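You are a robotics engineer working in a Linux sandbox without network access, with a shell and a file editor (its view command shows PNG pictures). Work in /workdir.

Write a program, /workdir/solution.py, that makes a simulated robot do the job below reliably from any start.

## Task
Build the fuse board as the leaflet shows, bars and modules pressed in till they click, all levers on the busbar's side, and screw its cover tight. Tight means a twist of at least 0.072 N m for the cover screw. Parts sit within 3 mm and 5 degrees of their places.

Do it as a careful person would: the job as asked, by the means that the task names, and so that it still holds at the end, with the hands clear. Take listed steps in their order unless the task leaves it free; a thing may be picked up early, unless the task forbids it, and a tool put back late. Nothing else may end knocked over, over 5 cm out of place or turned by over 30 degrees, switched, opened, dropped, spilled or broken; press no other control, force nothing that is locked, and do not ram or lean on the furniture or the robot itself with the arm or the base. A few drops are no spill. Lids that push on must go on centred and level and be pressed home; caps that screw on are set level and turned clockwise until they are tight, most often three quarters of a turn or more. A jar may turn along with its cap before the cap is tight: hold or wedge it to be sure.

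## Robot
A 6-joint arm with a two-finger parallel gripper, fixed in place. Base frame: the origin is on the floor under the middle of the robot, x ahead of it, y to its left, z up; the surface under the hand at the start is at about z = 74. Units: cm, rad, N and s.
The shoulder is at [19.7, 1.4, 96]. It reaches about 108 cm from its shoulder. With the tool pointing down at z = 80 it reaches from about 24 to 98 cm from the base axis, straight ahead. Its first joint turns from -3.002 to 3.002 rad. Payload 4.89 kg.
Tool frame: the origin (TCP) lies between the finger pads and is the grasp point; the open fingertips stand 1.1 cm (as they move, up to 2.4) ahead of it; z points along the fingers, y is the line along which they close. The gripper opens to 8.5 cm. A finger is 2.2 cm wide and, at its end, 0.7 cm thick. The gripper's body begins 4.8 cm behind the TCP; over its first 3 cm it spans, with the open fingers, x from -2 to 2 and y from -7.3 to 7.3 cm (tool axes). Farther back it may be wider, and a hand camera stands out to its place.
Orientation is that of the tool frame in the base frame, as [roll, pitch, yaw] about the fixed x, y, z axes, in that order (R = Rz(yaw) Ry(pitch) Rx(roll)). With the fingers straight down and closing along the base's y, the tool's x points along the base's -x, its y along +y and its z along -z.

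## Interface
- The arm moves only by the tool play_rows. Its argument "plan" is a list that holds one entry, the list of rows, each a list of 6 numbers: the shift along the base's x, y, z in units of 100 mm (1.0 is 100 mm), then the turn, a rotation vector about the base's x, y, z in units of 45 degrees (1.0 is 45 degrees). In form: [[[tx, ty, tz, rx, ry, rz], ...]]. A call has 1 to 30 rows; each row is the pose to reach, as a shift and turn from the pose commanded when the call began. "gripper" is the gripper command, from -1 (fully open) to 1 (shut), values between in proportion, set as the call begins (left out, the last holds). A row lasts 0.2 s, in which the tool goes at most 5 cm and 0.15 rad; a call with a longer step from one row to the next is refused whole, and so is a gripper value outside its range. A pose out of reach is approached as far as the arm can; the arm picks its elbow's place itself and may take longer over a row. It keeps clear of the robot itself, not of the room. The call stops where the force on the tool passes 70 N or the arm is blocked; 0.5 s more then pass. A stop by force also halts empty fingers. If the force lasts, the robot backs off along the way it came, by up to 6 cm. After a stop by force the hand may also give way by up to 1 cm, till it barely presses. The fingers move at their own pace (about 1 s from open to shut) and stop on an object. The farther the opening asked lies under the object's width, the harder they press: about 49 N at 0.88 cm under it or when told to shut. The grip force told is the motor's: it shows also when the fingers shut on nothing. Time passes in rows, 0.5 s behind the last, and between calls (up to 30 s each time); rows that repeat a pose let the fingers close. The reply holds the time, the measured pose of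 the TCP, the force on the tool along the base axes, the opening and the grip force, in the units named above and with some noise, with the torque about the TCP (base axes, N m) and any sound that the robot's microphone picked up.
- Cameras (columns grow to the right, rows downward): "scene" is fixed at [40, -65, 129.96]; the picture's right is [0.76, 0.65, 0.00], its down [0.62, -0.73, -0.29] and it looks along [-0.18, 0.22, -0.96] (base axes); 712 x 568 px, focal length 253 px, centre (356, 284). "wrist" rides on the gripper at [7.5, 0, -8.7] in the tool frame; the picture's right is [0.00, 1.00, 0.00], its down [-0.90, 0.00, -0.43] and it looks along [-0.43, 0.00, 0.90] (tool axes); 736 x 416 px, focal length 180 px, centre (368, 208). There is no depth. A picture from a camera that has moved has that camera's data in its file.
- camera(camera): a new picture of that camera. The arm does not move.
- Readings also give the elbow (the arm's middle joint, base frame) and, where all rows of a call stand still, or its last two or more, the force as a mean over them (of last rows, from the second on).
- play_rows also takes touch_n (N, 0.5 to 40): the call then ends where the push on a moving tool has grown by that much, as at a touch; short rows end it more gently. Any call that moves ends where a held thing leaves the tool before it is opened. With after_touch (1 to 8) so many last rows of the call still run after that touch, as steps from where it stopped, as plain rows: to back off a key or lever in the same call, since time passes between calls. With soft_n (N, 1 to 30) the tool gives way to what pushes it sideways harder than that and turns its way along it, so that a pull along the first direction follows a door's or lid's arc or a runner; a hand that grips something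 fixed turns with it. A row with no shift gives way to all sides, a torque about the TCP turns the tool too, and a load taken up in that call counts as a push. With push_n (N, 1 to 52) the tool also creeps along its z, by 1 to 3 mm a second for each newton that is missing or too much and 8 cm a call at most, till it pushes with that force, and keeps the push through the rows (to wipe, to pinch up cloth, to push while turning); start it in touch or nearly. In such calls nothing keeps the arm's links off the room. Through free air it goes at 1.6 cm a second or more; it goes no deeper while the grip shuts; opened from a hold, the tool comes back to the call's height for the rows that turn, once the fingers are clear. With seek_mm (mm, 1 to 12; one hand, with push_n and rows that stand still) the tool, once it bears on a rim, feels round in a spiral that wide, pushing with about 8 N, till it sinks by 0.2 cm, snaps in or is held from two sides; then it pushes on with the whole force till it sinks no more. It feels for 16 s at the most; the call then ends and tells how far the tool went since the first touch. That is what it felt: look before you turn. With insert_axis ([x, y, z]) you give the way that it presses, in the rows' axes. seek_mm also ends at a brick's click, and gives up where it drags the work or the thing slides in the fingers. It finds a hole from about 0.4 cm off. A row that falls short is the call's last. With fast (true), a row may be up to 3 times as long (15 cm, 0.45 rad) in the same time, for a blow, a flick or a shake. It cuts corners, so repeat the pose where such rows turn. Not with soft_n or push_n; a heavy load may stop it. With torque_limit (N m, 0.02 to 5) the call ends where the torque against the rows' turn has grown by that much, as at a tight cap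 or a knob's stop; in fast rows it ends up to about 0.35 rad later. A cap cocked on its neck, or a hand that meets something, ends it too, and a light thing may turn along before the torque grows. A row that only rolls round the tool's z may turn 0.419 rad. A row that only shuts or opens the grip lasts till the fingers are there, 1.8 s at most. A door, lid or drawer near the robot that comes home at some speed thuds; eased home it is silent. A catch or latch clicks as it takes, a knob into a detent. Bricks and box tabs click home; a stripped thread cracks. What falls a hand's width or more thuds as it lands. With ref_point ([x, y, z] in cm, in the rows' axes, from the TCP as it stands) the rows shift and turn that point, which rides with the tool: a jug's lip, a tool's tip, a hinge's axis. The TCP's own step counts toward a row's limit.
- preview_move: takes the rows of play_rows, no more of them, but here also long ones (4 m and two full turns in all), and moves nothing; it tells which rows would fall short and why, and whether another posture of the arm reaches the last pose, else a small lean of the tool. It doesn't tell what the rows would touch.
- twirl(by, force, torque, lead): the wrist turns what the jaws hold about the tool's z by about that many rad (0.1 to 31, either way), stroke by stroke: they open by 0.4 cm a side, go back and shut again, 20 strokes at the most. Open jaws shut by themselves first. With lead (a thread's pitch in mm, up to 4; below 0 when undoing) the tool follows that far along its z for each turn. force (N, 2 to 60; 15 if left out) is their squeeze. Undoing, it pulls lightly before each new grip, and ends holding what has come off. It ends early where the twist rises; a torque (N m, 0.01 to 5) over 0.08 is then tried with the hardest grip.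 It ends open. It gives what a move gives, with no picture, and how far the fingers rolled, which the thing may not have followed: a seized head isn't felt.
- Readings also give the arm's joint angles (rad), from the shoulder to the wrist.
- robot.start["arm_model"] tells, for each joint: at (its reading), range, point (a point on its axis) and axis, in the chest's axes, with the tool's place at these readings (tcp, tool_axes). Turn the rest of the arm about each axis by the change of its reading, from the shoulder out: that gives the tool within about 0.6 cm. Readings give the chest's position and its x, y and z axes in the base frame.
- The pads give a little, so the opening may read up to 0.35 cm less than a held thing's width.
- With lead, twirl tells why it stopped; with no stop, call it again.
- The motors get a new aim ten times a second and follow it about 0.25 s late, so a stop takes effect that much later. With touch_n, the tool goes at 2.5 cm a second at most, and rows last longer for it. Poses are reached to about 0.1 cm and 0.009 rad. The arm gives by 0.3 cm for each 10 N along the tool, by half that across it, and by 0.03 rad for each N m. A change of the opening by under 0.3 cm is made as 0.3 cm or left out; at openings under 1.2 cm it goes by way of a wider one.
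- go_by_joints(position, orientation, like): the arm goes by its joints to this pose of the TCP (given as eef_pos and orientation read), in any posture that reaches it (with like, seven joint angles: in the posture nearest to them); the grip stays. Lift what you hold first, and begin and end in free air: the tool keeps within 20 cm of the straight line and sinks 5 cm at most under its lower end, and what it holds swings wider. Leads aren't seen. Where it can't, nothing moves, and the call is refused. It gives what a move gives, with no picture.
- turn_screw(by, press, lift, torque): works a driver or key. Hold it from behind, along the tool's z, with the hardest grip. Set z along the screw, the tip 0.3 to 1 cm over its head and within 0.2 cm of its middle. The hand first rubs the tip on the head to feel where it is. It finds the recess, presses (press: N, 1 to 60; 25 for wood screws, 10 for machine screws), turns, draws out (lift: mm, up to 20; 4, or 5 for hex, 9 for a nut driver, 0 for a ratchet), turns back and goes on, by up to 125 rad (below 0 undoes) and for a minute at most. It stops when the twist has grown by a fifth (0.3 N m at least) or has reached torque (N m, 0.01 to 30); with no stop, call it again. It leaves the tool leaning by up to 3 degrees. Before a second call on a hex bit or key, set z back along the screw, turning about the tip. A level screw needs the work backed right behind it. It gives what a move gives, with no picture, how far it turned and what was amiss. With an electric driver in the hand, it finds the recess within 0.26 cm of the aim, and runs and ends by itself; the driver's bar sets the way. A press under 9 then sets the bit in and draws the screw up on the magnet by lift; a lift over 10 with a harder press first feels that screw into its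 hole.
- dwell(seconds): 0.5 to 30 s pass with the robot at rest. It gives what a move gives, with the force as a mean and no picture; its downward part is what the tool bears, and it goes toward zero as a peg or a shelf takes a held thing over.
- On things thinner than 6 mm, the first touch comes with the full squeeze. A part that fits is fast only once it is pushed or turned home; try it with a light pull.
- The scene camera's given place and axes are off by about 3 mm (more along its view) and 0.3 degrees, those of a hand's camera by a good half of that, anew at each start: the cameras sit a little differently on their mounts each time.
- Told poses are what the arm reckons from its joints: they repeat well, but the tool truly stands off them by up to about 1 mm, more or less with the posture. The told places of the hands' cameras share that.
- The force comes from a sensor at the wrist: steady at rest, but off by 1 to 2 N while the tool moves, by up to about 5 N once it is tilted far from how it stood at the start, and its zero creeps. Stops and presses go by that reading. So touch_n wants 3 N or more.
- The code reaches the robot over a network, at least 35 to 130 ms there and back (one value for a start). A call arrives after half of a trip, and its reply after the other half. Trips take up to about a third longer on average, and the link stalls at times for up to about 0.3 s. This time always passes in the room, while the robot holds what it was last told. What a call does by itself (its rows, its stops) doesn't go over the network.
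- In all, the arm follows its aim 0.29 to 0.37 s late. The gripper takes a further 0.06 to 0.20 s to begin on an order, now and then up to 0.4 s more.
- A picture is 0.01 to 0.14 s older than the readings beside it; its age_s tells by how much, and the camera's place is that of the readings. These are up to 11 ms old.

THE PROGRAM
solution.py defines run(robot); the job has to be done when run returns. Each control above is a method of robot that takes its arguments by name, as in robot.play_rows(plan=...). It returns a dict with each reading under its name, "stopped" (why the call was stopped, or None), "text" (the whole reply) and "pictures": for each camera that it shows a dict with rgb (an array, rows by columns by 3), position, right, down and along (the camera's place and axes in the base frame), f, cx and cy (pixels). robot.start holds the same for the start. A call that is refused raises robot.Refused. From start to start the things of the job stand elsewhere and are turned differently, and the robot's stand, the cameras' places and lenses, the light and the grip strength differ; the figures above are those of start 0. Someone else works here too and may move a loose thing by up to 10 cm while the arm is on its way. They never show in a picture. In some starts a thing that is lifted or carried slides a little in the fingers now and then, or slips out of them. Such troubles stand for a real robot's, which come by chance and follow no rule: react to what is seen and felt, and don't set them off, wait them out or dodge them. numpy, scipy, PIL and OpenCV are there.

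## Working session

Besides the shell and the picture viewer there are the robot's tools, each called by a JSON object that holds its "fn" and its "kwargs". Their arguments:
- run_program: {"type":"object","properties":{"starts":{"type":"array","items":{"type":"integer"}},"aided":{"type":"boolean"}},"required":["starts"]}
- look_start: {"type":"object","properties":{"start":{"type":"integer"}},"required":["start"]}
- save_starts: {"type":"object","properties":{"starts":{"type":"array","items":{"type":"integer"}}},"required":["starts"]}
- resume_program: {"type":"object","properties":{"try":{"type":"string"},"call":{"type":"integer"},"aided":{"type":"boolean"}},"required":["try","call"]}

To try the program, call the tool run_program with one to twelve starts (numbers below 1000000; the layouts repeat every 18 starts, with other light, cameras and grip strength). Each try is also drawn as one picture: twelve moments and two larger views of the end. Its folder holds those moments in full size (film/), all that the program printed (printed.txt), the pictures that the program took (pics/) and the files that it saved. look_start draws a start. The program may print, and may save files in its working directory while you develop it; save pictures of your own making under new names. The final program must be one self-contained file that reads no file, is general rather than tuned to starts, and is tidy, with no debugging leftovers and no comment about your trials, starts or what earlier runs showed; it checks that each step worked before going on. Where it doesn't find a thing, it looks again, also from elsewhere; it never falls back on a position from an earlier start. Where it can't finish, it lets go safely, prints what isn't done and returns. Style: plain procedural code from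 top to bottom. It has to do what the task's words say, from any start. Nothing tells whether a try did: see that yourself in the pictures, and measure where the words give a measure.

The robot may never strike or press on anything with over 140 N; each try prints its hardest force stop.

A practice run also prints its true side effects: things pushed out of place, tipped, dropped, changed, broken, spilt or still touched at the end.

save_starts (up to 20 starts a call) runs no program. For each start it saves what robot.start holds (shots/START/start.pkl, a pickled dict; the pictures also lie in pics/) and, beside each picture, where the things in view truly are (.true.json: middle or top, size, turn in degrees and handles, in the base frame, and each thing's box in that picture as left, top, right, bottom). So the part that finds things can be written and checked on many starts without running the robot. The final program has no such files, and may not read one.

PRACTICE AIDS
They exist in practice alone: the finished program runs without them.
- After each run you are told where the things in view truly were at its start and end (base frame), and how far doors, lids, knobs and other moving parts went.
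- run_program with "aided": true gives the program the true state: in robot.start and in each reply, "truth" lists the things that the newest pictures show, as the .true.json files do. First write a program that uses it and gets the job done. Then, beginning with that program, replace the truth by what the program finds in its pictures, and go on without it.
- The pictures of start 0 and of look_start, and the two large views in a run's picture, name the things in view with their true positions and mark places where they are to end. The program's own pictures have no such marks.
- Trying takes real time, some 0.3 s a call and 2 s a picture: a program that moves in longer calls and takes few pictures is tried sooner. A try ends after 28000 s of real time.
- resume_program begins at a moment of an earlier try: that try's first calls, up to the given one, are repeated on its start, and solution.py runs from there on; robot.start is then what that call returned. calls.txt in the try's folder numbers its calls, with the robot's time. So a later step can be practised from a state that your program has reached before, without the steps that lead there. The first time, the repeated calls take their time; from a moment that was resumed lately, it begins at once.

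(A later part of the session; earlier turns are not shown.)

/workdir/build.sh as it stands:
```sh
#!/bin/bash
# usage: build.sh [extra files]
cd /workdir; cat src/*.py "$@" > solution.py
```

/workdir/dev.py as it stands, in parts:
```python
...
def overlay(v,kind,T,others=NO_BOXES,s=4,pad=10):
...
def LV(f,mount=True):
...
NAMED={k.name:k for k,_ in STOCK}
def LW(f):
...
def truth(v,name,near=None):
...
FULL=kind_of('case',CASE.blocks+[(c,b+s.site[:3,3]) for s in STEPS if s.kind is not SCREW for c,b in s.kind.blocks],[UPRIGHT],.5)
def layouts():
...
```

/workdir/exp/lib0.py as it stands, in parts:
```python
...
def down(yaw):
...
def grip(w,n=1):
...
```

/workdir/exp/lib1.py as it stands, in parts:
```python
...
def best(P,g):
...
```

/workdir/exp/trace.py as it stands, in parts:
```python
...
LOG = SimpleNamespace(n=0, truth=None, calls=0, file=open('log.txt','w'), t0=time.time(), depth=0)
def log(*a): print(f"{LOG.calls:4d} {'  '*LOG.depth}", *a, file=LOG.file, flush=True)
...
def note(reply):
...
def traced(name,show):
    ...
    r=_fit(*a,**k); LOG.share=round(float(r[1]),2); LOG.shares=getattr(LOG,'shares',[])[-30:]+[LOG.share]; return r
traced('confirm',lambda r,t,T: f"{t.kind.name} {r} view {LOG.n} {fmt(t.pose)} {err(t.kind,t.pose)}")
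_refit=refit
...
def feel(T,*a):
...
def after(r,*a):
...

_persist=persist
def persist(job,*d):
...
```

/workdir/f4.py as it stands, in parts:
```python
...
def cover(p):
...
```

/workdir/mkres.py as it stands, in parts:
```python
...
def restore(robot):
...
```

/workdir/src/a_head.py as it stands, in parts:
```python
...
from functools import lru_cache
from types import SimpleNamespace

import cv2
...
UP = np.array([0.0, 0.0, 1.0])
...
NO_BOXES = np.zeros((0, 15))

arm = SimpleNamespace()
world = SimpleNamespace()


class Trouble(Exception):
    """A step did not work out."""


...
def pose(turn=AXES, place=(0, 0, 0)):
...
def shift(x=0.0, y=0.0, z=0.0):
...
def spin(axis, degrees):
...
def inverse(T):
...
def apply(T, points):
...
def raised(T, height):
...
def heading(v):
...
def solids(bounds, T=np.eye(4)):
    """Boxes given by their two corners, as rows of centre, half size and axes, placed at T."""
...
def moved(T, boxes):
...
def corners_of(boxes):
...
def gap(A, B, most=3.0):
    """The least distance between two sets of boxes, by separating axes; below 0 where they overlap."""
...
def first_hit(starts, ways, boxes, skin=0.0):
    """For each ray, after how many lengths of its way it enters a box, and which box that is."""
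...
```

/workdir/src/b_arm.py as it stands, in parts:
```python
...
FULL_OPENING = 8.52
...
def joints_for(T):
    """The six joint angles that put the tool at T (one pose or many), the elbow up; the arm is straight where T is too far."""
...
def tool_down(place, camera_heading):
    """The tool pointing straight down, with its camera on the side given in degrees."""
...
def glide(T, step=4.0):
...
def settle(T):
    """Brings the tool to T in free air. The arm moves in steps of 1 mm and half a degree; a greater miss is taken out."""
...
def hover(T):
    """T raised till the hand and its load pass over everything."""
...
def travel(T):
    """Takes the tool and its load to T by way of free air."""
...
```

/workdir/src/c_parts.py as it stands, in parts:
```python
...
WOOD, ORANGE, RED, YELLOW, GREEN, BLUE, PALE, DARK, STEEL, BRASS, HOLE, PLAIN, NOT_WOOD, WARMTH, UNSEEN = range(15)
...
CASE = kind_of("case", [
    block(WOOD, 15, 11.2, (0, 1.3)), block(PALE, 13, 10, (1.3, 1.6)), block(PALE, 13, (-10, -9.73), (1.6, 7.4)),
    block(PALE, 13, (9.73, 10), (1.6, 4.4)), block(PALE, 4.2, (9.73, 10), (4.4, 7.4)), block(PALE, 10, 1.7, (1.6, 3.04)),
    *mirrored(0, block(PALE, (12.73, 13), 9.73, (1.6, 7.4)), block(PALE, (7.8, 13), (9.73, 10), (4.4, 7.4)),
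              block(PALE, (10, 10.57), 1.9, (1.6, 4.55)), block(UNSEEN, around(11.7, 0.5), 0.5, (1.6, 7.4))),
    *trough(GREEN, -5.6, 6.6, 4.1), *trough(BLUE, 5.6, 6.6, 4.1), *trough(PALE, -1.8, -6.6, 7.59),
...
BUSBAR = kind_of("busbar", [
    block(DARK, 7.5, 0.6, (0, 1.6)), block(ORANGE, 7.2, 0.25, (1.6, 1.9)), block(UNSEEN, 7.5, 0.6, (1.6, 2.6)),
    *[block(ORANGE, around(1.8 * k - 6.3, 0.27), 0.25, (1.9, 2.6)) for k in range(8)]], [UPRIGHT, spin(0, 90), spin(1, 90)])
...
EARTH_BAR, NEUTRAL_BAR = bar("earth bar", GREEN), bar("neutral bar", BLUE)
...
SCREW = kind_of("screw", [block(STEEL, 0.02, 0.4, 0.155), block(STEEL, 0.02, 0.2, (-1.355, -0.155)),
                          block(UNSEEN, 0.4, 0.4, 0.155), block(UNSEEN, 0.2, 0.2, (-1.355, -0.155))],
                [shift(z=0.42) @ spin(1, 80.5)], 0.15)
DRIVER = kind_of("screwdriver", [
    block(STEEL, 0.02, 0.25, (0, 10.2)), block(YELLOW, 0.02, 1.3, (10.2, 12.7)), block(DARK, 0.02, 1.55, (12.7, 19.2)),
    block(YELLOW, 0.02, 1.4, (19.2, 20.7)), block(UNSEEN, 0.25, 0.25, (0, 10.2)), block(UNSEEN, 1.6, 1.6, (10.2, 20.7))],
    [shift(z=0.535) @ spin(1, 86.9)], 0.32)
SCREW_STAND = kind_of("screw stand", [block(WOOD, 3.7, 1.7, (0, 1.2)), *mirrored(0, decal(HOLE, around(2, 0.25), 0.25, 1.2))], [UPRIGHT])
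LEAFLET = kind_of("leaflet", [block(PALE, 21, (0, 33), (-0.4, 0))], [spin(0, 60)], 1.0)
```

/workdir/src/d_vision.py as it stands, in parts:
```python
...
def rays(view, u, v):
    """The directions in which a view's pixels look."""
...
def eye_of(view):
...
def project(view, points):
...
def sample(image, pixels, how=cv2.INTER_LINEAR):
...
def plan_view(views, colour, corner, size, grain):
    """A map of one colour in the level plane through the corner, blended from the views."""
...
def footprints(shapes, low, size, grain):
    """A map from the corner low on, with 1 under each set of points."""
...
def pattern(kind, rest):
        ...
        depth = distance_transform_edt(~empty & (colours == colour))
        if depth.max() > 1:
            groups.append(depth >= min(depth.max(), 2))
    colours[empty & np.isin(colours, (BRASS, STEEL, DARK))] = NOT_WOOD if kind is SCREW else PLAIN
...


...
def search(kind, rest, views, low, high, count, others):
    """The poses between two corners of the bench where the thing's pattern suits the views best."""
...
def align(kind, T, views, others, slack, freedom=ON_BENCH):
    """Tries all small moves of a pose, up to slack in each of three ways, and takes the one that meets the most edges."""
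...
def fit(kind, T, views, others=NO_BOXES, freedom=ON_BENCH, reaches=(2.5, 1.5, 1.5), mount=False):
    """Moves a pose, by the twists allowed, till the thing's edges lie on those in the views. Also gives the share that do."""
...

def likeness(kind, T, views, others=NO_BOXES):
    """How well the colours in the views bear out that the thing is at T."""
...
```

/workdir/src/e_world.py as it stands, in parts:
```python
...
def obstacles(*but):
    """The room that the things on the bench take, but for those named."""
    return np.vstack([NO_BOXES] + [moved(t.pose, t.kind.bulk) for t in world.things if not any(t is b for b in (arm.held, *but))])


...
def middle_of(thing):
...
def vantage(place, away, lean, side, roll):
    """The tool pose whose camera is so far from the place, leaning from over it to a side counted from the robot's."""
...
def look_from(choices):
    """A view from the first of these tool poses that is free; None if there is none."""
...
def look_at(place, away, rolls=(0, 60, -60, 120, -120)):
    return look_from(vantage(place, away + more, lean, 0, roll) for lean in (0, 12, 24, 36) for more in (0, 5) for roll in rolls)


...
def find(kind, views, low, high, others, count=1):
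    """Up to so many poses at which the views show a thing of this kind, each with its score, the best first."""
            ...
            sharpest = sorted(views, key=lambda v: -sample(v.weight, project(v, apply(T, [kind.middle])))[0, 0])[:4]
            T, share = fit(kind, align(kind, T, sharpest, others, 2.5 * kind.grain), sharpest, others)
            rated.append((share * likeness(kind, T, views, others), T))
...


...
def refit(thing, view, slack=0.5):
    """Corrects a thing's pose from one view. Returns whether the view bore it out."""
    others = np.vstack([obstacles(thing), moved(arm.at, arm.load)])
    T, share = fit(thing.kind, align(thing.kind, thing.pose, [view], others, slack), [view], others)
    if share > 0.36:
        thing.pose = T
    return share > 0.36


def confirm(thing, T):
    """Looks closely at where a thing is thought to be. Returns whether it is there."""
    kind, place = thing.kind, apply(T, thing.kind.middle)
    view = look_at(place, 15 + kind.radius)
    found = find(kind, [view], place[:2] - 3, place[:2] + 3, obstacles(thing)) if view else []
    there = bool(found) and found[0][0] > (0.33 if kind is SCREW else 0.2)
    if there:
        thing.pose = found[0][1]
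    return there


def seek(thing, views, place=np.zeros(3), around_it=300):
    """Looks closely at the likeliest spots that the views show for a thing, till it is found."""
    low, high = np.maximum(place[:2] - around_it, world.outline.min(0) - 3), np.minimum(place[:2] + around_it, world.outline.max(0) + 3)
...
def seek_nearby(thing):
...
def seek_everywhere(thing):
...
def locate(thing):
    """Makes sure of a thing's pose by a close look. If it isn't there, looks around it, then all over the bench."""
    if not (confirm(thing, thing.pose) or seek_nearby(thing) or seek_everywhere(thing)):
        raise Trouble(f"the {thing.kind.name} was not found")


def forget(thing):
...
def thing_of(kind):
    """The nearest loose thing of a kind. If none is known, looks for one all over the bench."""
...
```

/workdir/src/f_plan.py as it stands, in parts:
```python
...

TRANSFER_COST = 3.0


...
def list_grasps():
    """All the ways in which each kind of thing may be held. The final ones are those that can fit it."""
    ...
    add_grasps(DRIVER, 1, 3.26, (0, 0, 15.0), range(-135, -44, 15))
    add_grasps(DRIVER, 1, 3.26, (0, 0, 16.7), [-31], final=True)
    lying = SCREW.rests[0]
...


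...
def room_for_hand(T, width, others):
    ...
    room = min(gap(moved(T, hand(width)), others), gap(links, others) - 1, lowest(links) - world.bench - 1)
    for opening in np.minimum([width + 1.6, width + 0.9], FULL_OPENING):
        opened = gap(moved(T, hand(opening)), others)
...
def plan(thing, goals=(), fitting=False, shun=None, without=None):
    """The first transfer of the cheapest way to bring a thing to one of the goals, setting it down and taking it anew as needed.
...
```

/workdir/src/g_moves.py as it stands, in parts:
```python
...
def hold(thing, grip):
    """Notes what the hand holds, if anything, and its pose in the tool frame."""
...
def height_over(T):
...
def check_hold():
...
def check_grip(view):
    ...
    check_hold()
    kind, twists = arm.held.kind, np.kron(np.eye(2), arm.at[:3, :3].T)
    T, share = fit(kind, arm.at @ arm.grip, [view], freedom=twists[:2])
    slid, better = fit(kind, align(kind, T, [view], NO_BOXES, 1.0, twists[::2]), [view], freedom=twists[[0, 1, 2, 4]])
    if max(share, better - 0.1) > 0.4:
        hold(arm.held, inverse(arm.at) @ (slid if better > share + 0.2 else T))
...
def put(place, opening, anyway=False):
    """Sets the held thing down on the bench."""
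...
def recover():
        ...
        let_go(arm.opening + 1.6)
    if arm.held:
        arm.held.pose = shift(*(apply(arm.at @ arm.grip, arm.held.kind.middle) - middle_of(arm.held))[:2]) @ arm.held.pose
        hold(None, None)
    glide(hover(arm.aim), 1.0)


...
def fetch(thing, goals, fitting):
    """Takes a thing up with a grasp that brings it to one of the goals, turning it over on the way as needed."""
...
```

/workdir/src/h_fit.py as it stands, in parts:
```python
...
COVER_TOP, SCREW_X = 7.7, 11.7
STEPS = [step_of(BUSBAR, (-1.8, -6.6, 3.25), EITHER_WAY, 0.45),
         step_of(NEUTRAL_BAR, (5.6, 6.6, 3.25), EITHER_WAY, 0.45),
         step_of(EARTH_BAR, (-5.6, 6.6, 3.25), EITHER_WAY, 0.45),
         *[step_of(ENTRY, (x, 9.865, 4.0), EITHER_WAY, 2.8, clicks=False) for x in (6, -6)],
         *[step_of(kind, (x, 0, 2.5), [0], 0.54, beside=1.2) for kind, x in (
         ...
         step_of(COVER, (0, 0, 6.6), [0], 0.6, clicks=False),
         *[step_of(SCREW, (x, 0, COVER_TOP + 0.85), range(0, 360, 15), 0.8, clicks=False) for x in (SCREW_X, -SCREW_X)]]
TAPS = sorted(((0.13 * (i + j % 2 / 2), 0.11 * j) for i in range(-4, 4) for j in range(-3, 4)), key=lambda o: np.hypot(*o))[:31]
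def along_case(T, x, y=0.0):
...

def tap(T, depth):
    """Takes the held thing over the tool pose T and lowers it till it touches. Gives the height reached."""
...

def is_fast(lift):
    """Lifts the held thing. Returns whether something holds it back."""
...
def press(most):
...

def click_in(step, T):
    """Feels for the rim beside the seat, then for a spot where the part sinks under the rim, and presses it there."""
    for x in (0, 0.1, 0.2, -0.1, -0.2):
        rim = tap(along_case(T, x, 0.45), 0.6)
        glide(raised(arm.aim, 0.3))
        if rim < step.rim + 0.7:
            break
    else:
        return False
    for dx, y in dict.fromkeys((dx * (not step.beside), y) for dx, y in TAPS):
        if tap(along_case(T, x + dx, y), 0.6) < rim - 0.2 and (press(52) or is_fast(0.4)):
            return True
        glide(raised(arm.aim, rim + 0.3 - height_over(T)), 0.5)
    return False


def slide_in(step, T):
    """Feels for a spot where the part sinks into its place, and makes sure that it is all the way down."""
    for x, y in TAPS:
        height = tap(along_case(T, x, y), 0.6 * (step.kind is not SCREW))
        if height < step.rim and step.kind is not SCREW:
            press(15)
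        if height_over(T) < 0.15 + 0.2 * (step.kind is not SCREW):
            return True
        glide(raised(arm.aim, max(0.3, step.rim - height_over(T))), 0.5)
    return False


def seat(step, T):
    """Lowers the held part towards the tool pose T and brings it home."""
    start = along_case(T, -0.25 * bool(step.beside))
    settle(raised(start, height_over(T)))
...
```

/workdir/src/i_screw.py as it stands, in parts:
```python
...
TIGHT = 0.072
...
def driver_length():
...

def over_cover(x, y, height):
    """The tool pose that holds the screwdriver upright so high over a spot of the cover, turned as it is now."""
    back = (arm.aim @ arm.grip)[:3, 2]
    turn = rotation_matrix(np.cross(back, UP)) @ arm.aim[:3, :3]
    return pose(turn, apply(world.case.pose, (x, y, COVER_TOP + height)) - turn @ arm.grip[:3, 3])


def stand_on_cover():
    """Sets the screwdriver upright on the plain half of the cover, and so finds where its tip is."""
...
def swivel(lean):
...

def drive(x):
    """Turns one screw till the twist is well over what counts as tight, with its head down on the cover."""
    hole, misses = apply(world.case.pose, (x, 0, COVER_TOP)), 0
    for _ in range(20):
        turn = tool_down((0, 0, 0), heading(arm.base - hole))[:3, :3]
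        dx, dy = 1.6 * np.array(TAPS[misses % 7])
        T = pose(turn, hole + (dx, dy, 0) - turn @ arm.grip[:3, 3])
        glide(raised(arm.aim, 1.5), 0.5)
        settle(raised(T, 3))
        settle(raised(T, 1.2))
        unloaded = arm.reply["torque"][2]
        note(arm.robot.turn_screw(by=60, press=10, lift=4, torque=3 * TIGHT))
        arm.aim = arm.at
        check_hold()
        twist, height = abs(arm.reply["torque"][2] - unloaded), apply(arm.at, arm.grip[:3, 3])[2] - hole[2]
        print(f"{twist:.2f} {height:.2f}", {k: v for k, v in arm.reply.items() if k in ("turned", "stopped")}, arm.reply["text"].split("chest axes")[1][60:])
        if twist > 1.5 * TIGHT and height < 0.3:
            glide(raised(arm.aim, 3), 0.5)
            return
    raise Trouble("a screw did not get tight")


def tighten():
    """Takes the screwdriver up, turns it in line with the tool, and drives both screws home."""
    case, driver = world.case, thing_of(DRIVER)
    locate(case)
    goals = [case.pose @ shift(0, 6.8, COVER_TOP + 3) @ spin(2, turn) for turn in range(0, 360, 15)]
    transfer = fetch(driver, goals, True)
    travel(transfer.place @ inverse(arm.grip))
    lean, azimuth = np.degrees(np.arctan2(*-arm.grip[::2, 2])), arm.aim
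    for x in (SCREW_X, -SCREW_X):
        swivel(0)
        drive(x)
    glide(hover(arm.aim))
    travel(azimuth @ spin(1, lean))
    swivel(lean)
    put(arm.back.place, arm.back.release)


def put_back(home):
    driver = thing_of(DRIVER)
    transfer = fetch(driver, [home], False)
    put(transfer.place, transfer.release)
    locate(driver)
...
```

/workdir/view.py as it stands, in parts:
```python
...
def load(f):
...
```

View /workdir/v/o.png

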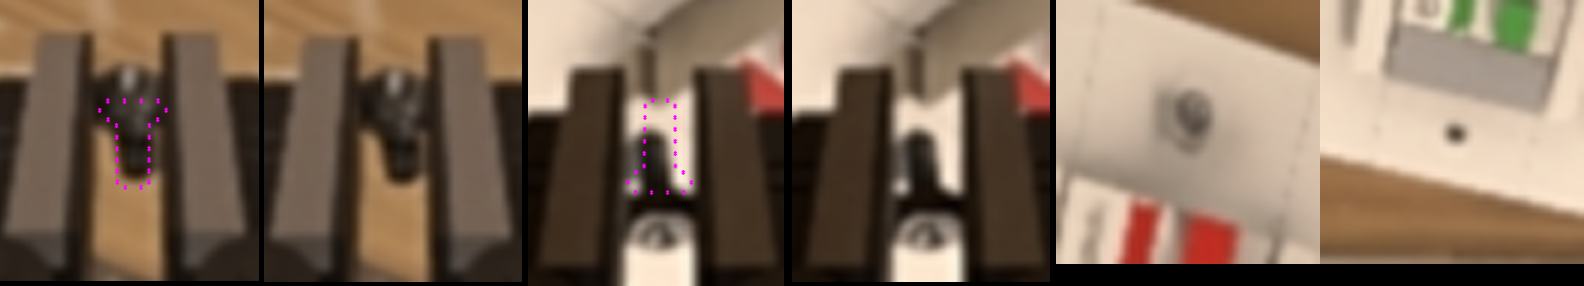

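```bash
cd /workdir && cp -r src /tmp/src_033 && python - <<'E'
import re
def sub(f,a,b):
    s=open(f).read(); assert s.count(a)==1,(f,a,s.count(a)); open(f,'w').write(s.replace(a,b))
sub('src/d_vision.py','''        if depth.max() > 1:
            groups.append(depth >= min(depth.max(), 2))''','''        if depth.max() > 1:
            groups.append(depth >= min(np.percentile(depth[depth > 0], 75), 2))''')
sub('src/d_vision.py','''def likeness(kind''','''def best_along(kind, T, view, others):
    """The edges on a bar's top repeat. Of the fits along its length, gives the one whose blocks, as flat colours, explain the view best."""
    margin = (3.3, 0.1, 0.1)
    window = project(view, corners_of(solids([kind.points.min(0) - margin, kind.points.max(0) + margin], T))[0])
    rows, columns = np.nonzero(footprints([window], 0, view.weight.shape[::-1], 1) & (view.weight > 0))
    rows, columns = rows[::1 + len(rows) // 2500], columns[::1 + len(rows) // 2500]
    red, green, blue = np.log(view.rgb[rows, columns].T + 15)

    def explained(S):
        far, index = first_hit(eye_of(view)[:3, 3], rays(view, columns, rows), moved(S, kind.boxes))
        labels = np.where(np.isinf(far), 0, index + 1)
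        return sum((np.bincount(labels, tone) ** 2 / np.maximum(np.bincount(labels), 1)).sum() for tone in (red - green, blue - green, green / 3))

    return max((fit(kind, T @ shift(x), [view], others)[0] for x in np.arange(-3, 3.1, 0.3)), key=explained)


def register(kind, T, views, others, slack):
    """The best fit within about slack of a pose, and the share of its edges that the views bear out."""
    T, share = max((fit(kind, S, views, others) for S in (T, align(kind, T, views, others, slack))), key=lambda f: f[1])
    if kind in (BUSBAR, EARTH_BAR, NEUTRAL_BAR) and T[2, 2] > 0.5 and share > 0.25:
        return fit(kind, best_along(kind, T, views[0], others), views, others, reaches=[1.5])
    return T, share


def screw_in(view, place, others):
    """The pose of a screw that lies near a place, from its outline against the wood; None if no outline there is a screw's."""
    low, grain = place[:2] - 3, 0.04
    count, labels = cv2.connectedComponents(np.uint8(plan_view([view], STEEL, np.r_[low, world.bench + 0.33], (150, 150), grain) > 0.5))
    blobs = [np.argwhere(labels == k)[:, ::-1] * grain + low for k in range(1, count)]
    for blob in sorted((b for b in blobs if 0.6 < len(b) * grain ** 2 < 1.4), key=lambda b: np.linalg.norm(b.mean(0) - place[:2])):
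        spread = blob - blob.mean(0)
        way = np.linalg.svd(spread, full_matrices=False)[2][0]
        way *= -np.sign(((spread @ way) ** 3).sum())
        along, across = spread @ way, spread @ (-way[1], way[0])
        T = shift(*(blob.mean(0) + way * (along.max() + along.min()) / 2), world.bench) @ spin(2, heading(way)) @ SCREW.rests[0]
        if 1.45 < np.ptp(along) < 1.95 and gap(moved(T, SCREW.bulk), others) > -0.2:
            if np.ptp(across[along < -0.35]) + 0.12 < np.ptp(across[along > 0.2]) < 1.15:
                return T
    return None


def likeness(kind''')
sub('src/e_world.py','''T, share = fit(kind, align(kind, T, sharpest, others, 2.5 * kind.grain), sharpest, others)''','''T, share = register(kind, T, sharpest, others, 2.5 * kind.grain)''')
sub('src/e_world.py','''    others = np.vstack([obstacles(thing), moved(arm.at, arm.load)])
    T, share = fit(thing.kind, align(thing.kind, thing.pose, [view], others, slack), [view], others)
''','''    if thing.kind is SCREW:
        return sample(view.shades[STEEL], project(view, apply(thing.pose, np.outer([-1.1, -0.8, -0.5, -0.2, 0], UP)))).mean() > 100
    T, share = register(thing.kind, thing.pose, [view], np.vstack([obstacles(thing), moved(arm.at, arm.load)]), slack)
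''')
sub('src/e_world.py','''    view = look_at(place, 15 + kind.radius)
    found = find(kind, [view], place[:2] - 3, place[:2] + 3, obstacles(thing)) if view else []
    there = bool(found) and found[0][0] > (0.33 if kind is SCREW else 0.2)
    if there:
        thing.pose = found[0][1]
    return there
''','''    view = look_at(place, 15 + kind.radius)
    if view and kind is SCREW:
        T = screw_in(view, place, obstacles(thing))
    else:
        found = find(kind, [view], place[:2] - 3, place[:2] + 3, obstacles(thing)) if view else []
        T = found[0][1] if found and found[0][0] > 0.2 else None
    if T is not None:
        thing.pose = T
    return T is not None
''')
sub('src/e_world.py','''    return look_from(vantage(place, away + more, lean, 0, roll) for lean in (0, 12, 24, 36) for more in (0, 5) for roll in rolls)''',
'''    """A view of a place from as straight above as may be; after a trouble, from a little aside."""
    side, least = (world.dice.uniform(-90, 90), 9) if world.whim else (0, 0)
    return look_from(vantage(place, away + more, lean, side * (lean == least), roll)
                     for lean in (least, 12, 24, 36) for more in (0, 5) for roll in rolls)''')
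sub('src/f_plan.py','np.minimum([width + 1.6, width + 0.9], FULL_OPENING)','np.minimum(width + np.array([1.6, 0.9, 0.6 if width < 1 else 0.9]), FULL_OPENING)')
sub('src/g_moves.py','''    kind, twists = arm.held.kind, np.kron(np.eye(2), arm.at[:3, :3].T)
''','''    kind, twists = arm.held.kind, np.kron(np.eye(2), arm.at[:3, :3].T)
    if kind is SCREW:
        return
''')
sub('src/g_moves.py','''    if arm.held:
        arm.held.pose = shift(*(apply(arm.at @ arm.grip, arm.held.kind.middle) - middle_of(arm.held))[:2]) @ arm.held.pose
        hold(None, None)
    glide(hover(arm.aim), 1.0)
''','''    lost = arm.held
    if lost:
        lost.pose = shift(*(apply(arm.at @ arm.grip, lost.kind.middle) - middle_of(lost))[:2]) @ lost.pose
        hold(None, None)
    glide(hover(arm.aim), 1.0)
    if lost and not (seek_nearby(lost) or seek_everywhere(lost)):
        forget(lost)
''')
sub('src/h_fit.py','COVER_TOP + 0.85), range(0, 360, 15), 0.8,','COVER_TOP + 1.0), range(0, 360, 15), 0.6,')
s=open('src/h_fit.py').read()
a=s.index('def tap('); b=s.index('def is_fast')
s=s[:a]+'''def tap(T, newtons):
    """Takes the held thing over the tool pose T and lowers it till it touches. Gives the height reached."""
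    settle(raised(T, arm.aim[2, 3] - T[2, 3]))
    feel(raised(T, -0.6), newtons, 0.1)
    check_hold()
    return height_over(T)


'''+s[b:]
a=s.index('def click_in('); b=s.index('def seat')
s=s[:a]+'''def click_in(step, T):
    """Feels for the rim beside the seat, then for a spot where the part sinks under the rim, and presses it there."""
    newtons, start = 9 if step.beside else 4, arm.aim
    for x in (0, -0.1, 0.1, -0.2, 0.2):
        rim = tap(along_case(T, x, 0.5), newtons)
        if rim < step.rim + 0.7:
            break
        glide(raised(arm.aim, start[2, 3] - arm.aim[2, 3]), 0.5)
    else:
        return False
    for dx, y in dict.fromkeys((dx * (not step.beside), y) for dx, y in TAPS):
        glide(raised(arm.aim, max(rim, step.rim) + 0.35 - height_over(T)), 0.5)
        height = tap(along_case(T, x + dx, y), newtons)
        if height < rim - 0.18 and (press(52) or is_fast(0.4)):
            return True
        rim = max(rim, height) if height < step.rim + 0.3 else rim
    return False


def slide_in(step, T):
    """Feels for a spot where the part sinks into its place, and makes sure that it is all the way down."""
    for x, y in TAPS:
        if tap(along_case(T, x, y), 4) < step.rim and step.kind is not SCREW:
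            press(15)
        if height_over(T) < (0.08 if step.kind is SCREW else 0.35):
            return True
        glide(raised(arm.aim, max(0.3, step.rim - height_over(T))), 0.5)
    return False


'''+s[b:]
open('src/h_fit.py','w').write(s)
E
cat > t20.py <<'E'
# re-run confirm/refit on logged views and compare with the truth
from dev import *
import re
bad=0;n=0;E=[]
for d in sorted(glob.glob(sys.argv[1])):
    L=open(d+'/log.txt').read(); st=sorted(glob.glob(d+'/state_*'))
    if not st: continue
    LW(st[0])
    for op,name,k in re.findall(r'(confirm|refit) ([a-z ]+) True (?:\S+ )?view (\d+)',L):
        if name in('case','screw'): continue
        v=LV(d+f'/view_{int(k):03d}.pkl'); kind=NAMED[name]
        things=[SimpleNamespace(kind=NAMED[a],pose=T) for a,T in v.d['things']]
        m=[t for t in things if t.kind is kind]; q=[q for q in v.d['truth'] if name in q['name'] and 'screw' not in q['name']]
        if not m or not q: continue
        aim=v.d['position'] if op=='confirm' else v.d['at'][:3,3]
        th=min(m,key=lambda t:np.linalg.norm((middle_of(t)-aim)[:2])); world.things=things; p=middle_of(th)
        if op=='confirm':
            f=find(kind,[v],p[:2]-3,p[:2]+3,obstacles(th)); sc=f[0][0] if f else 0
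            if f: th.pose=f[0][1]
        else: th.pose,sc=register(kind,th.pose,[v],obstacles(th),.5)
        e=min((middle_of(th)-x['centre'] for x in q),key=np.linalg.norm); E.append(np.linalg.norm(e[:2]))
        if E[-1]>.22 or sc<.4: print(d[-2:],k,op,name,round(sc,2),e.round(2))
print(len(E),np.percentile(E,[50,90,100]))
E
time python t20.py 'runs/033_*'
```

```text
54 29 confirm neutral bar 0.27 [-0.08  0.12  0.02]
54 34 confirm neutral bar 0.28 [-0.01  0.1   0.02]
54 42 confirm neutral bar 0.25 [0.06 0.11 0.02]
54 43 refit neutral bar 0.46 [ 0.2  -0.76  0.02]
58 38 refit neutral bar 0.5 [ 0.11 -0.41  0.02]
58 42 confirm neutral bar 0.39 [-0.1  -0.03  0.02]
61 46 refit earth bar 0.47 [-0.41 -0.12  0.02]
65 32 confirm neutral bar 0.77 [0.23 0.06 0.  ]
65 38 confirm neutral bar 0.33 [0.1  0.05 0.02]
125 [0.09718414 0.15992839 0.7817537 ]
real	0m46.900s
user	1m19.929s
sys	0m0.272s
```

```bash
cd /workdir && cat > t16.py <<'E'
from dev import *
ims=[]
for s,n,kind in ((54,43,NEUTRAL_BAR),(58,38,NEUTRAL_BAR),(61,46,EARTH_BAR),(54,29,NEUTRAL_BAR)):
    d=f'runs/033_start{s}/'; LW(sorted(glob.glob(d+'state_*'))[0]); v=LV(d+f'view_{n:03d}.pkl')
    q=truth(v,kind.name); T=shift(*q['centre'])@spin(2,q['yaw'])@shift(z=-1.2)
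    out=[]
    for x in np.arange(-.9,.91,.15):
        S,sh=fit(kind,T@shift(x),[v]); o=inverse(T)@S; out.append(f"{o[0,3]:.2f}/{o[1,3]:.2f}/{heading(o[:3,0]):.0f}:{sh:.2f}")
    print(s,n,' '.join(out))
    S=register(kind,T,[v],NO_BOXES,.5)[0]; print((inverse(T)@S)[:2,3].round(2),likeness(kind,T,[v]))
    for im in (overlay(v,kind,T,s=5,pad=5),): ims.append(im if im.shape[1]>im.shape[0] else np.rot90(im).copy())
mont(ims,2)
E
python t16.py
```

```text
54 43 -0.76/-0.04/-0:0.51 -0.76/-0.07/0:0.49 -0.76/-0.02/-0:0.53 -0.36/-0.01/-0:0.46 -0.31/-0.00/-1:0.45 -0.20/-0.01/-1:0.45 0.12/-0.05/0:0.57 0.12/-0.06/0:0.57 0.12/-0.06/0:0.58 0.57/-0.08/1:0.46 0.57/-0.01/-1:0.45 0.57/-0.01/-1:0.44 1.01/-0.02/-1:0.52
[-0.75 -0.2 ] 0.37748442719791797
58 38 -0.73/-0.01/-0:0.55 -0.69/-0.01/-1:0.59 -0.69/-0.01/-1:0.59 -0.33/-0.01/-1:0.55 -0.23/-0.04/0:0.59 -0.21/-0.00/-1:0.58 0.12/-0.04/-0:0.61 0.13/-0.02/-0:0.60 0.18/-0.04/0:0.61 0.60/-0.03/-1:0.55 0.60/-0.03/-1:0.54 0.60/-0.03/-1:0.58 1.04/-0.04/-1:0.57
[ 0.41 -0.09] 0.274178236704913
61 46 -0.87/-0.01/1:0.47 -0.86/-0.01/1:0.47 -0.51/-0.01/1:0.51 -0.51/-0.01/1:0.51 -0.51/-0.01/1:0.51 -0.06/0.00/1:0.51 -0.06/0.00/1:0.51 -0.06/0.01/1:0.49 0.42/0.01/1:0.47 0.42/0.01/1:0.47 0.48/0.01/1:0.49 0.69/0.01/1:0.44 1.00/0.02/0:0.36
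[0.42 0.01] 0.34214700383954283
54 29 -0.81/-0.01/-0:0.35 -0.80/-0.01/-0:0.35 -0.78/-0.01/-0:0.35 -0.38/-0.01/-0:0.30 -0.38/-0.01/-0:0.30 -0.25/-0.01/-0:0.30 0.11/-0.01/-0:0.46 0.11/-0.01/-0:0.44 0.12/-0.01/-0:0.43 0.51/-0.01/-0:0.31 0.51/-0.01/-0:0.30 0.63/-0.01/-0:0.27 1.00/-0.01/-0:0.33
[ 0.09 -0.08] 0.4872742320853048
```

View /workdir/v/o.png

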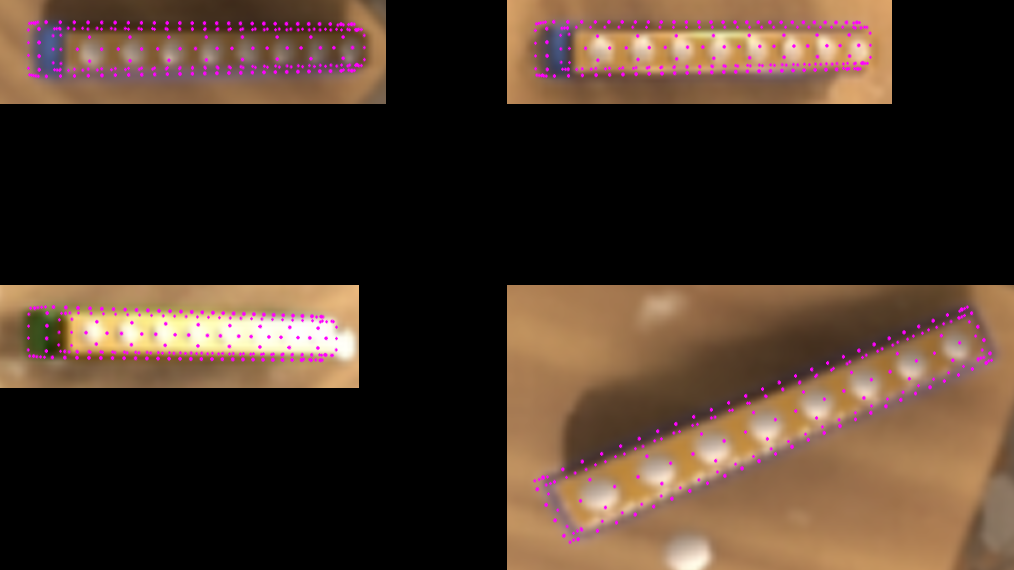

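```bash
cd /workdir && cat >> dev.py <<'E'
def sub(f,a,b):
    s=open(f).read(); assert s.count(a)==1,(f,a,s.count(a)); open(f,'w').write(s.replace(a,b))
E
cat > ed.py <<'E'
def sub(f,a,b):
    f=f if '/' in f else __import__('glob').glob(f'/workdir/src/{f}_*')[0]
    s=open(f).read(); assert s.count(a)==1,(f,a,s.count(a)); open(f,'w').write(s.replace(a,b))
def put_def(f,name,text):
    """replace a whole top-level function"""
    import re
    f=f if '/' in f else __import__('glob').glob(f'/workdir/src/{f}_*')[0]
    s=open(f).read(); m=re.search(r'^def '+name+r'\(.*?(?=\n\n\n|\n*\Z)',s,re.S|re.M); assert m,name
    open(f,'w').write(s[:m.start()]+text.strip('\n')+s[m.end():] if text else s[:m.start()-3]+s[m.end():])
E
python - <<'E'
from ed import *
put_def('d','register','''
def register(kind, T, views, others, slack):
    """The best fit within about slack of a pose, and the share of its edges that the views bear out."""
    return max((fit(kind, S, views, others) for S in (T, align(kind, T, views, others, slack))), key=lambda f: f[1])
''')
sub('d','def best_along(','''def upright_bar(kind, T):
    return kind in (BUSBAR, EARTH_BAR, NEUTRAL_BAR) and T[2, 2] > 0.5


def best_along(''')
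sub('e','''2.5 * kind.grain)
''','''2.5 * kind.grain)
            if upright_bar(kind, T) and share > 0.25:
                T, share = fit(kind, best_along(kind, T, sharpest[0], others), sharpest, others, reaches=[1.5])
''')
sub('e','''    if share > 0.36:
        thing.pose = T
''','''    if share > 0.36:
        thing.pose = T @ shift(upright_bar(thing.kind, T) * (inverse(T) @ thing.pose)[0, 3])
''')
sub('e','Returns whether the view bore it out."""','Returns whether the view bore it out. A bar\'s place along its length is left as it is."""')
sub('e','def confirm(thing, T):','def confirm(thing, T, least=0.2):')
sub('e','found[0][0] > 0.2 else','found[0][0] > least else')
sub('e','if not (confirm(thing, thing.pose) or seek_nearby','if not (confirm(thing, thing.pose, 0.13) or seek_nearby')
sub('exp/trace.py',"lambda r,t,T: f\"{t.kind.name} {r} view","lambda r,t,T,*a: f\"{t.kind.name} {r} view")
E
cat runs/031_start4/printed.txt | cut -c1-400 | tail -22; ls exp
```

```text
touch [ 74.44 -31.84  99.69] [0.7 0.1 1.3] [-0.05, 0.49, -0.15] 3.4 45.3 stopped in row 17: t
light [ 74.44 -31.84  99.68] [0.6 0.  0.9] [-0.01, 0.5, -0.14] 3.4 7.7 
press [ 74.48 -31.84  99.62] [ 0.8  0.4 12. ] [0.01, 0.34, -0.15] 3.37 8.1 
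31.111624948319243
1 [ 74.46 -31.86  99.59] [ 0.5  0.2 10.7] [-0.06, 0.23, -0.1] 3.4 8.1 
2 [ 74.51 -31.85  99.59] [0.5 0.5 8.6] [0.03, 0.07, -0.05] 3.4 9.2 
3 [ 74.52 -31.84  99.58] [ 0.5 -0.1  9.4] [0.13, 0.19, -0.02] 3.4 9.8 
4 [ 74.46 -31.86  99.57] [-0.6  0.7 10.3] [0.08, -0.08, 0.0] 3.43 12.2 
5 [ 74.51 -31.83  99.56] [-0.4 -0.3 10.7] [0.08, 0.09, 0.01] 3.4 11.9 
6 [ 74.44 -31.84  99.53] [-1.1  0.9  9.7] [0.08, -0.13, 0.01] 3.43 11.7 
hard [ 74.5  -31.82  99.53] [-1.5  0.5  9.1] [0.09, 0.01, 0.02] 3.43 41.3 
up [ 74.41 -31.9  100.48] [-1.8 -0.5 -0.5] [-0.01, 0.16, 0.01] 3.43 42.3 
touch [ 74.4  -31.9   99.53] [-1.1 -0.9  0.7] [0.02, 0.22, 0.02] 3.43 41.7 stopped in row 13: t
over [ 72.2  -29.77 100.55] [-1.4 -0.1 -0.7] [-0.09, 0.22, 0.02] 3.43 41.6 
dbg.py
e1.py
e10.py
e11.py
e12.py
e13.py
e14.py
e15.py
e16.py
e2.py
e3.py
e4.py
e5.py
e6.py
e7.py
e8.py
e9.py
lib0.py
lib1.py
r1.py
res.py
s1.py
s2.py
s3.py
trace.py
```

```bash
cd /workdir && cat > t19.py <<'E'
from dev import *
list_grasps()
for dr in layouts():
    case=world.case; out=[]
    for x,y in ((11.7,0),(-11.7,0),(0,6.8),(8,6.8),(-8,6.8)):
        p=apply(case.pose,(x,y,7.7+18))
        out.append('/'.join(f"{joints_for(tool_down(p+(0,0,h),heading(arm.base-p)))[2]:.2f}" for h in (0,3)))
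    d=thing_of(DRIVER); home=d.pose; world.things=[t for t in world.things if t.kind in(CASE,LEAFLET,DRIVER,SCREW_STAND)]; case.kind=FULL
    goals=[case.pose@shift(0,6.8,COVER_TOP+3)@spin(2,t) for t in range(0,360,15)]
    seq=[]
    for _ in range(4):
        r=plan(d,goals,True)
        if not r: seq.append('FAIL'); break
        seq.append(f"{np.degrees(np.arccos(-(d.pose@r.grasp.pose)[2,2])):.0f}>{np.degrees(np.arccos(-(r.place@r.grasp.pose)[2,2])):.0f}")
        if r.last: T=r.place@r.grasp.pose; seq.append(f"lean toward {(heading(-T[:3,2])-heading(arm.base-T[:3,3])+180)%360-180:.0f} q6 {joints_for(T)[5]:.1f}"); break
        d.pose=r.place
    r=plan(d,[home],False)
    print(dr[-2:],out,seq,r and r.last)
E
python t19.py; cat exp/s3.py | head -40
```

```text
36 ['1.52/1.47', '0.36/0.16', '1.16/1.10', '1.45/1.40', '0.76/0.68'] ['3>3', '56>31', 'lean toward -24 q6 0.2'] True
37 ['1.84/1.79', '1.06/1.00', '1.49/1.44', '1.74/1.68', '1.21/1.15'] ['3>3', '56>31', 'lean toward -40 q6 0.5'] True
38 ['1.35/1.30', '1.22/1.16', '1.05/0.98', '1.08/1.02', '0.97/0.91'] ['3>3', '56>31', 'lean toward -8 q6 -0.0'] True
39 ['1.07/1.01', '0.85/0.78', '0.62/0.52', '0.69/0.60', '0.46/0.33'] ['3>3', '56>31', 'lean toward -10 q6 0.0'] True
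40 ['1.33/1.27', '1.15/1.10', '0.99/0.93', '1.04/0.98', '0.91/0.84'] ['3>3', '56>31', 'lean toward -10 q6 -0.0'] True
41 ['1.34/1.29', '1.41/1.35', '1.15/1.09', '1.11/1.05', '1.16/1.10'] ['56>31', 'lean toward -26 q6 0.3'] True
def run(robot):
    arm.robot=robot; arm.heard=''; arm.base=np.array([6,0,96.]); world.bench=74.0; world.headroom=13; hold(None,None)
    world.mount={'wrist':np.eye(4),'scene':np.eye(4)}; world.tints={'wrist':[],'scene':[]}; world.things=[]
    note(robot.dwell(seconds=0.5)); arm.aim=arm.at
    for by,tq in ((-8,1.0),(20,.25)):
        r=robot.turn_screw(by=by,press=10,lift=4,torque=tq); note(r); print(r['text']); look()Traceback (most recent call last):
  File "/workdir/t19.py", line 8, in <module>
    d=thing_of(DRIVER); home=d.pose; world.things=[t for t in world.things if t.kind in(CASE,LEAFLET,DRIVER,SCREW_STAND)]; case.kind=FULL
                                                                              ^^^^^^^^^^^^^^^^^^^^^^^^^^^^^^^^^^^^^^^^^^
ValueError: The truth value of an array with more than one element is ambiguous. Use a.any() or a.all()
```

```bash
cd /workdir && python - <<'E'
from ed import *
sub('a','from types import SimpleNamespace\n','')
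sub('a','''arm = SimpleNamespace()
world = SimpleNamespace()


class Trouble(Exception):
    """A step did not work out."""
''','''
class Record:
    """A few named values."""

    def __init__(self, **values):
        self.__dict__.update(values)


class Trouble(Exception):
    """A step did not work out."""


arm, world = Record(), Record()
''')
sub('e','not any(t is b for b in (arm.held, *but))','t not in (arm.held, *but)')
E
sed -i 's/SimpleNamespace/Record/g' src/*.py exp/trace.py dev.py mkres.py t20.py; sed -i "s/t.kind in(CASE,LEAFLET,DRIVER,SCREW_STAND)/t is case or t.kind in(LEAFLET,DRIVER,SCREW_STAND)/" t19.py; python t19.py | tail -12
```

```text
42 ['1.23/1.17', '1.14/1.08', '0.92/0.85', '0.93/0.87', '0.86/0.79'] ['56>31', 'lean toward -20 q6 0.2'] True
43 ['1.65/1.59', '1.41/1.35', '1.35/1.29', '1.41/1.36', '1.24/1.19'] ['3>3', '56>31', 'lean toward -32 q6 0.4'] True
44 ['1.36/1.30', '1.26/1.21', '1.08/1.01', '1.09/1.03', '1.02/0.96'] ['3>3', '56>31', 'lean toward -21 q6 0.2'] True
45 ['1.24/1.18', '1.08/1.02', '0.89/0.82', '0.93/0.86', '0.80/0.72'] ['3>3', '56>31', 'lean toward -9 q6 -0.0'] True
46 ['1.08/1.02', '1.04/0.98', '0.75/0.67', '0.74/0.66', '0.71/0.62'] ['3>3', '56>31', 'lean toward -17 q6 0.1'] True
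47 ['1.45/1.39', '1.26/1.21', '1.14/1.08', '1.19/1.13', '1.05/0.99'] ['3>3', '56>31', 'lean toward -12 q6 0.0'] True
48 ['0.90/0.83', '0.90/0.83', '1.24/1.19', '1.23/1.17', '1.23/1.17'] ['56>31', 'lean toward -30 q6 0.4'] True
49 ['0.96/0.90', '1.68/1.63', '1.23/1.18', '0.95/0.88', '1.46/1.40'] ['18>18', '56>31', 'lean toward -8 q6 -0.1'] True
50 ['1.71/1.66', '0.87/0.80', '1.41/1.36', '1.66/1.61', '1.11/1.05'] ['3>3', '56>31', 'lean toward -26 q6 0.3'] True
51 ['1.60/1.55', '1.46/1.41', '1.34/1.29', '1.38/1.32', '1.28/1.22'] ['3>3', '56>31', 'lean toward -25 q6 0.3'] True
52 ['1.40/1.35', '1.55/1.50', '1.71/1.66', '1.65/1.59', '1.75/1.69'] ['56>31', 'lean toward -89 q6 1.5'] True
53 ['1.44/1.38', '1.58/1.52', '1.31/1.26', '1.24/1.19', '1.34/1.29'] ['56>31', 'lean toward -36 q6 0.5'] True
```

```bash
cd /workdir && python - <<'E'
from ed import *
put_def('i','drive','''
def drive(x):
    """Turns one screw till the twist is well over what counts as tight, with its head down on the cover."""
    hole, misses = apply(world.case.pose, (x, 0, COVER_TOP)), 0
    turn = tool_down((0, 0, 0), heading(arm.base - hole))[:3, :3]
    T = pose(turn, hole - turn @ arm.grip[:3, 3])
    beside = raised(along_case(T, 0, 5), 2)
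    glide(beside)
    for _ in range(20):
        settle(raised(along_case(T, *1.6 * np.array(TAPS[misses % 7])), 1.2))
        unloaded = arm.reply["torque"][2]
        note(arm.robot.turn_screw(by=60, press=10, lift=4, torque=3 * TIGHT))
        arm.aim = arm.at
        check_hold()
        twist, height = abs(arm.reply["torque"][2] - unloaded), apply(arm.at, arm.grip[:3, 3])[2] - hole[2]
        log(f"{twist:.2f} {height:.2f}", apply(inverse(world.case.pose)@arm.at, arm.grip[:3, 3]).round(2), arm.force, arm.opening, {k: v for k, v in arm.reply.items() if k in ("turned", "stopped")}, arm.reply["text"].split("chest axes")[1][60:].replace("\\n"," | "), time.time()-LOG.t0)
        glide(raised(arm.aim, 1.2 - height), 0.5)
        if twist > 1.5 * TIGHT and height < 0.3:
            glide(beside, 1.0)
            return
    raise Trouble("a screw did not get tight")
''')
put_def('i','tighten','''
def tighten():
    """Takes the screwdriver up, turns it in line with the tool, and drives both screws home."""
    case, driver = world.case, thing_of(DRIVER)
    locate(case)
    transfer = fetch(driver, [case.pose @ shift(0, 6.8, COVER_TOP + 3) @ spin(2, turn) for turn in range(0, 360, 15)], True)
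    travel(transfer.place @ inverse(arm.grip))
    for x in (SCREW_X, -SCREW_X):
        swivel(0)
        drive(x)
    lay_driver_down()


def lay_driver_down():
    glide(hover(arm.aim))
    tip = apply(world.case.pose, (0, 6.8, COVER_TOP + 3))
    turn = tool_down((0, 0, 0), heading(arm.base - tip) )[:3, :3]
    travel(pose(turn, tip - turn @ arm.grip[:3, 3]))
    swivel(DRIVER_LEAN)
    put(arm.back.place, arm.back.release)
''')
E
cat > t19.py <<'E'
from dev import *
list_grasps()
for g in DRIVER.grasps:
    if g.final:
        G=inverse(g.pose); back=G[:3,2]; print(G.round(2),np.degrees(np.arctan2(-back[0], -back[2])),g.rests)
E
python t19.py; cat exp/s2.py
```

```text
[[-0.86  0.   -0.52  8.5 ]
 [ 0.    1.    0.    0.  ]
 [ 0.52 -0.   -0.86 15.84]
 [ 0.    0.    0.    1.  ]] 31.0 [np.True_]
def run(robot):
    arm.robot=robot; arm.heard=''; arm.base=np.array([6,0,96.]); world.bench=74.0; world.headroom=13; hold(None,None)
    world.mount={'wrist':np.eye(4),'scene':np.eye(4)}; world.tints={'wrist':[],'scene':[]}; world.things=[]
    note(robot.dwell(seconds=0.5)); arm.aim=arm.at; look()
    tip=np.array([73.6755,-29.665,83.04]); head=np.array([73.15,-30.0,82.0])
    spot=head+spin(2,-134)[:3,1]*3
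    A=shift(*(spot-tip)[:2])@arm.at; glide(A); F0=arm.force
    def tell(t): print(t,arm.at[:3,3].round(2),(arm.force-F0).round(1),arm.reply['torque'],arm.opening,arm.reply['grip_force'],(arm.reply['stopped'] or '')[:20])
    feel(raised(A,-2),4,.1); tell('touch')
    set_opening(arm.opening-.25,3); tell('light')
    play([raised(arm.aim,-.7)]*3); tell('press')
    A=arm.aim; lean=np.degrees(np.arccos(-A[2,2])); print(lean)
    for k in range(1,7):
        play(line(arm.aim,A@spin(1,lean*k/6),1)+[A@spin(1,lean*k/6)]*2); tell(k)
    set_opening(0,3); tell('hard')
    glide(raised(arm.aim,1.5),.5); tell('up'); look()
    feel(raised(arm.aim,-2),4,.1); tell('touch')
    glide(raised(arm.aim,1),.5); glide(shift(*(head-spot)[:2])@arm.aim); look(); tell('over')
```

```bash
cd /workdir && python - <<'E'
from ed import *
put_def('i','over_cover','''
def over_cover(x, y, height):
    """The tool pose that holds the screwdriver upright so high over a spot of the cover, with the camera on the robot's side."""
    tip = apply(world.case.pose, (x, y, COVER_TOP + height))
    turn = tool_down(tip, heading(arm.base - tip))[:3, :3]
    turn = Rotation.align_vectors(UP, turn @ arm.grip[:3, 2])[0].as_matrix() @ turn
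    return pose(turn, tip - turn @ arm.grip[:3, 3])
''')
sub('i','''    hole, misses = apply(world.case.pose, (x, 0, COVER_TOP)), 0
    turn = tool_down((0, 0, 0), heading(arm.base - hole))[:3, :3]
    T = pose(turn, hole - turn @ arm.grip[:3, 3])
    beside = raised(along_case(T, 0, 5), 2)
''','''    T, beside, misses = over_cover(x, 0, 0), over_cover(x, 5, 2), 0
''')
sub('i','apply(arm.at, arm.grip[:3, 3])[2] - hole[2]','height_over(T)')
sub('i','''    transfer = fetch(driver, [case.pose @ shift(0, 6.8, COVER_TOP + 3) @ spin(2, turn) for turn in range(0, 360, 15)], True)
    travel(transfer.place @ inverse(arm.grip))
''','''    fetch(driver, [case.pose @ shift(0, 6.8, COVER_TOP + 3) @ spin(2, turn) for turn in range(0, 360, 15)], True)
    travel(over_cover(0, 6.8, 3))
''')
put_def('i','lay_driver_down','''
def lay_driver_down():
    """Turns the screwdriver back to how it was taken, and lays it down there."""
    travel(over_cover(0, 6.8, 3))
    swivel(DRIVER_LEAN)
    put(arm.back.place, arm.back.release)
''')
sub('f','(0, 0, 16.7), [-31]','(0, 0, 16.7), [-DRIVER_LEAN]')
sub('f','TRANSFER_COST = 3.0','TRANSFER_COST = 3.0\nDRIVER_LEAN = 31')
s=open('exp/trace.py').read()
s=s.replace("_persist=persist","""def gfmt(): b=arm.grip[:3,2]; return f"tip {arm.grip[:3,3].round(2)} lean {np.degrees(np.arctan2(-b[0],-b[2])):.1f} len {driver_length():.2f} w {arm.opening} view {LOG.n}"
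traced('see_tip',lambda r,*a: gfmt()); traced('stand_on_cover',lambda r: gfmt()); traced('swivel',lambda r,*a: gfmt())
traced('drive',lambda r,*a: 'done'); traced('tighten',after); traced('put_back',lambda r,*a: after(r))
_persist=persist""")
open('exp/trace.py','w').write(s)
E
cat > exp/s4.py <<'E'
def run(robot):
    restore(robot)
    home=thing_of(DRIVER).pose
    for step in STEPS[-2:]: persist(install,step)
    tighten(); put_back(home)
E
python mkres.py runs/033_start54/state_1062.pkl && ./build.sh exp/trace.py exp/res.py exp/s4.py && python -c "import solution"
```

```text
(no output)
```

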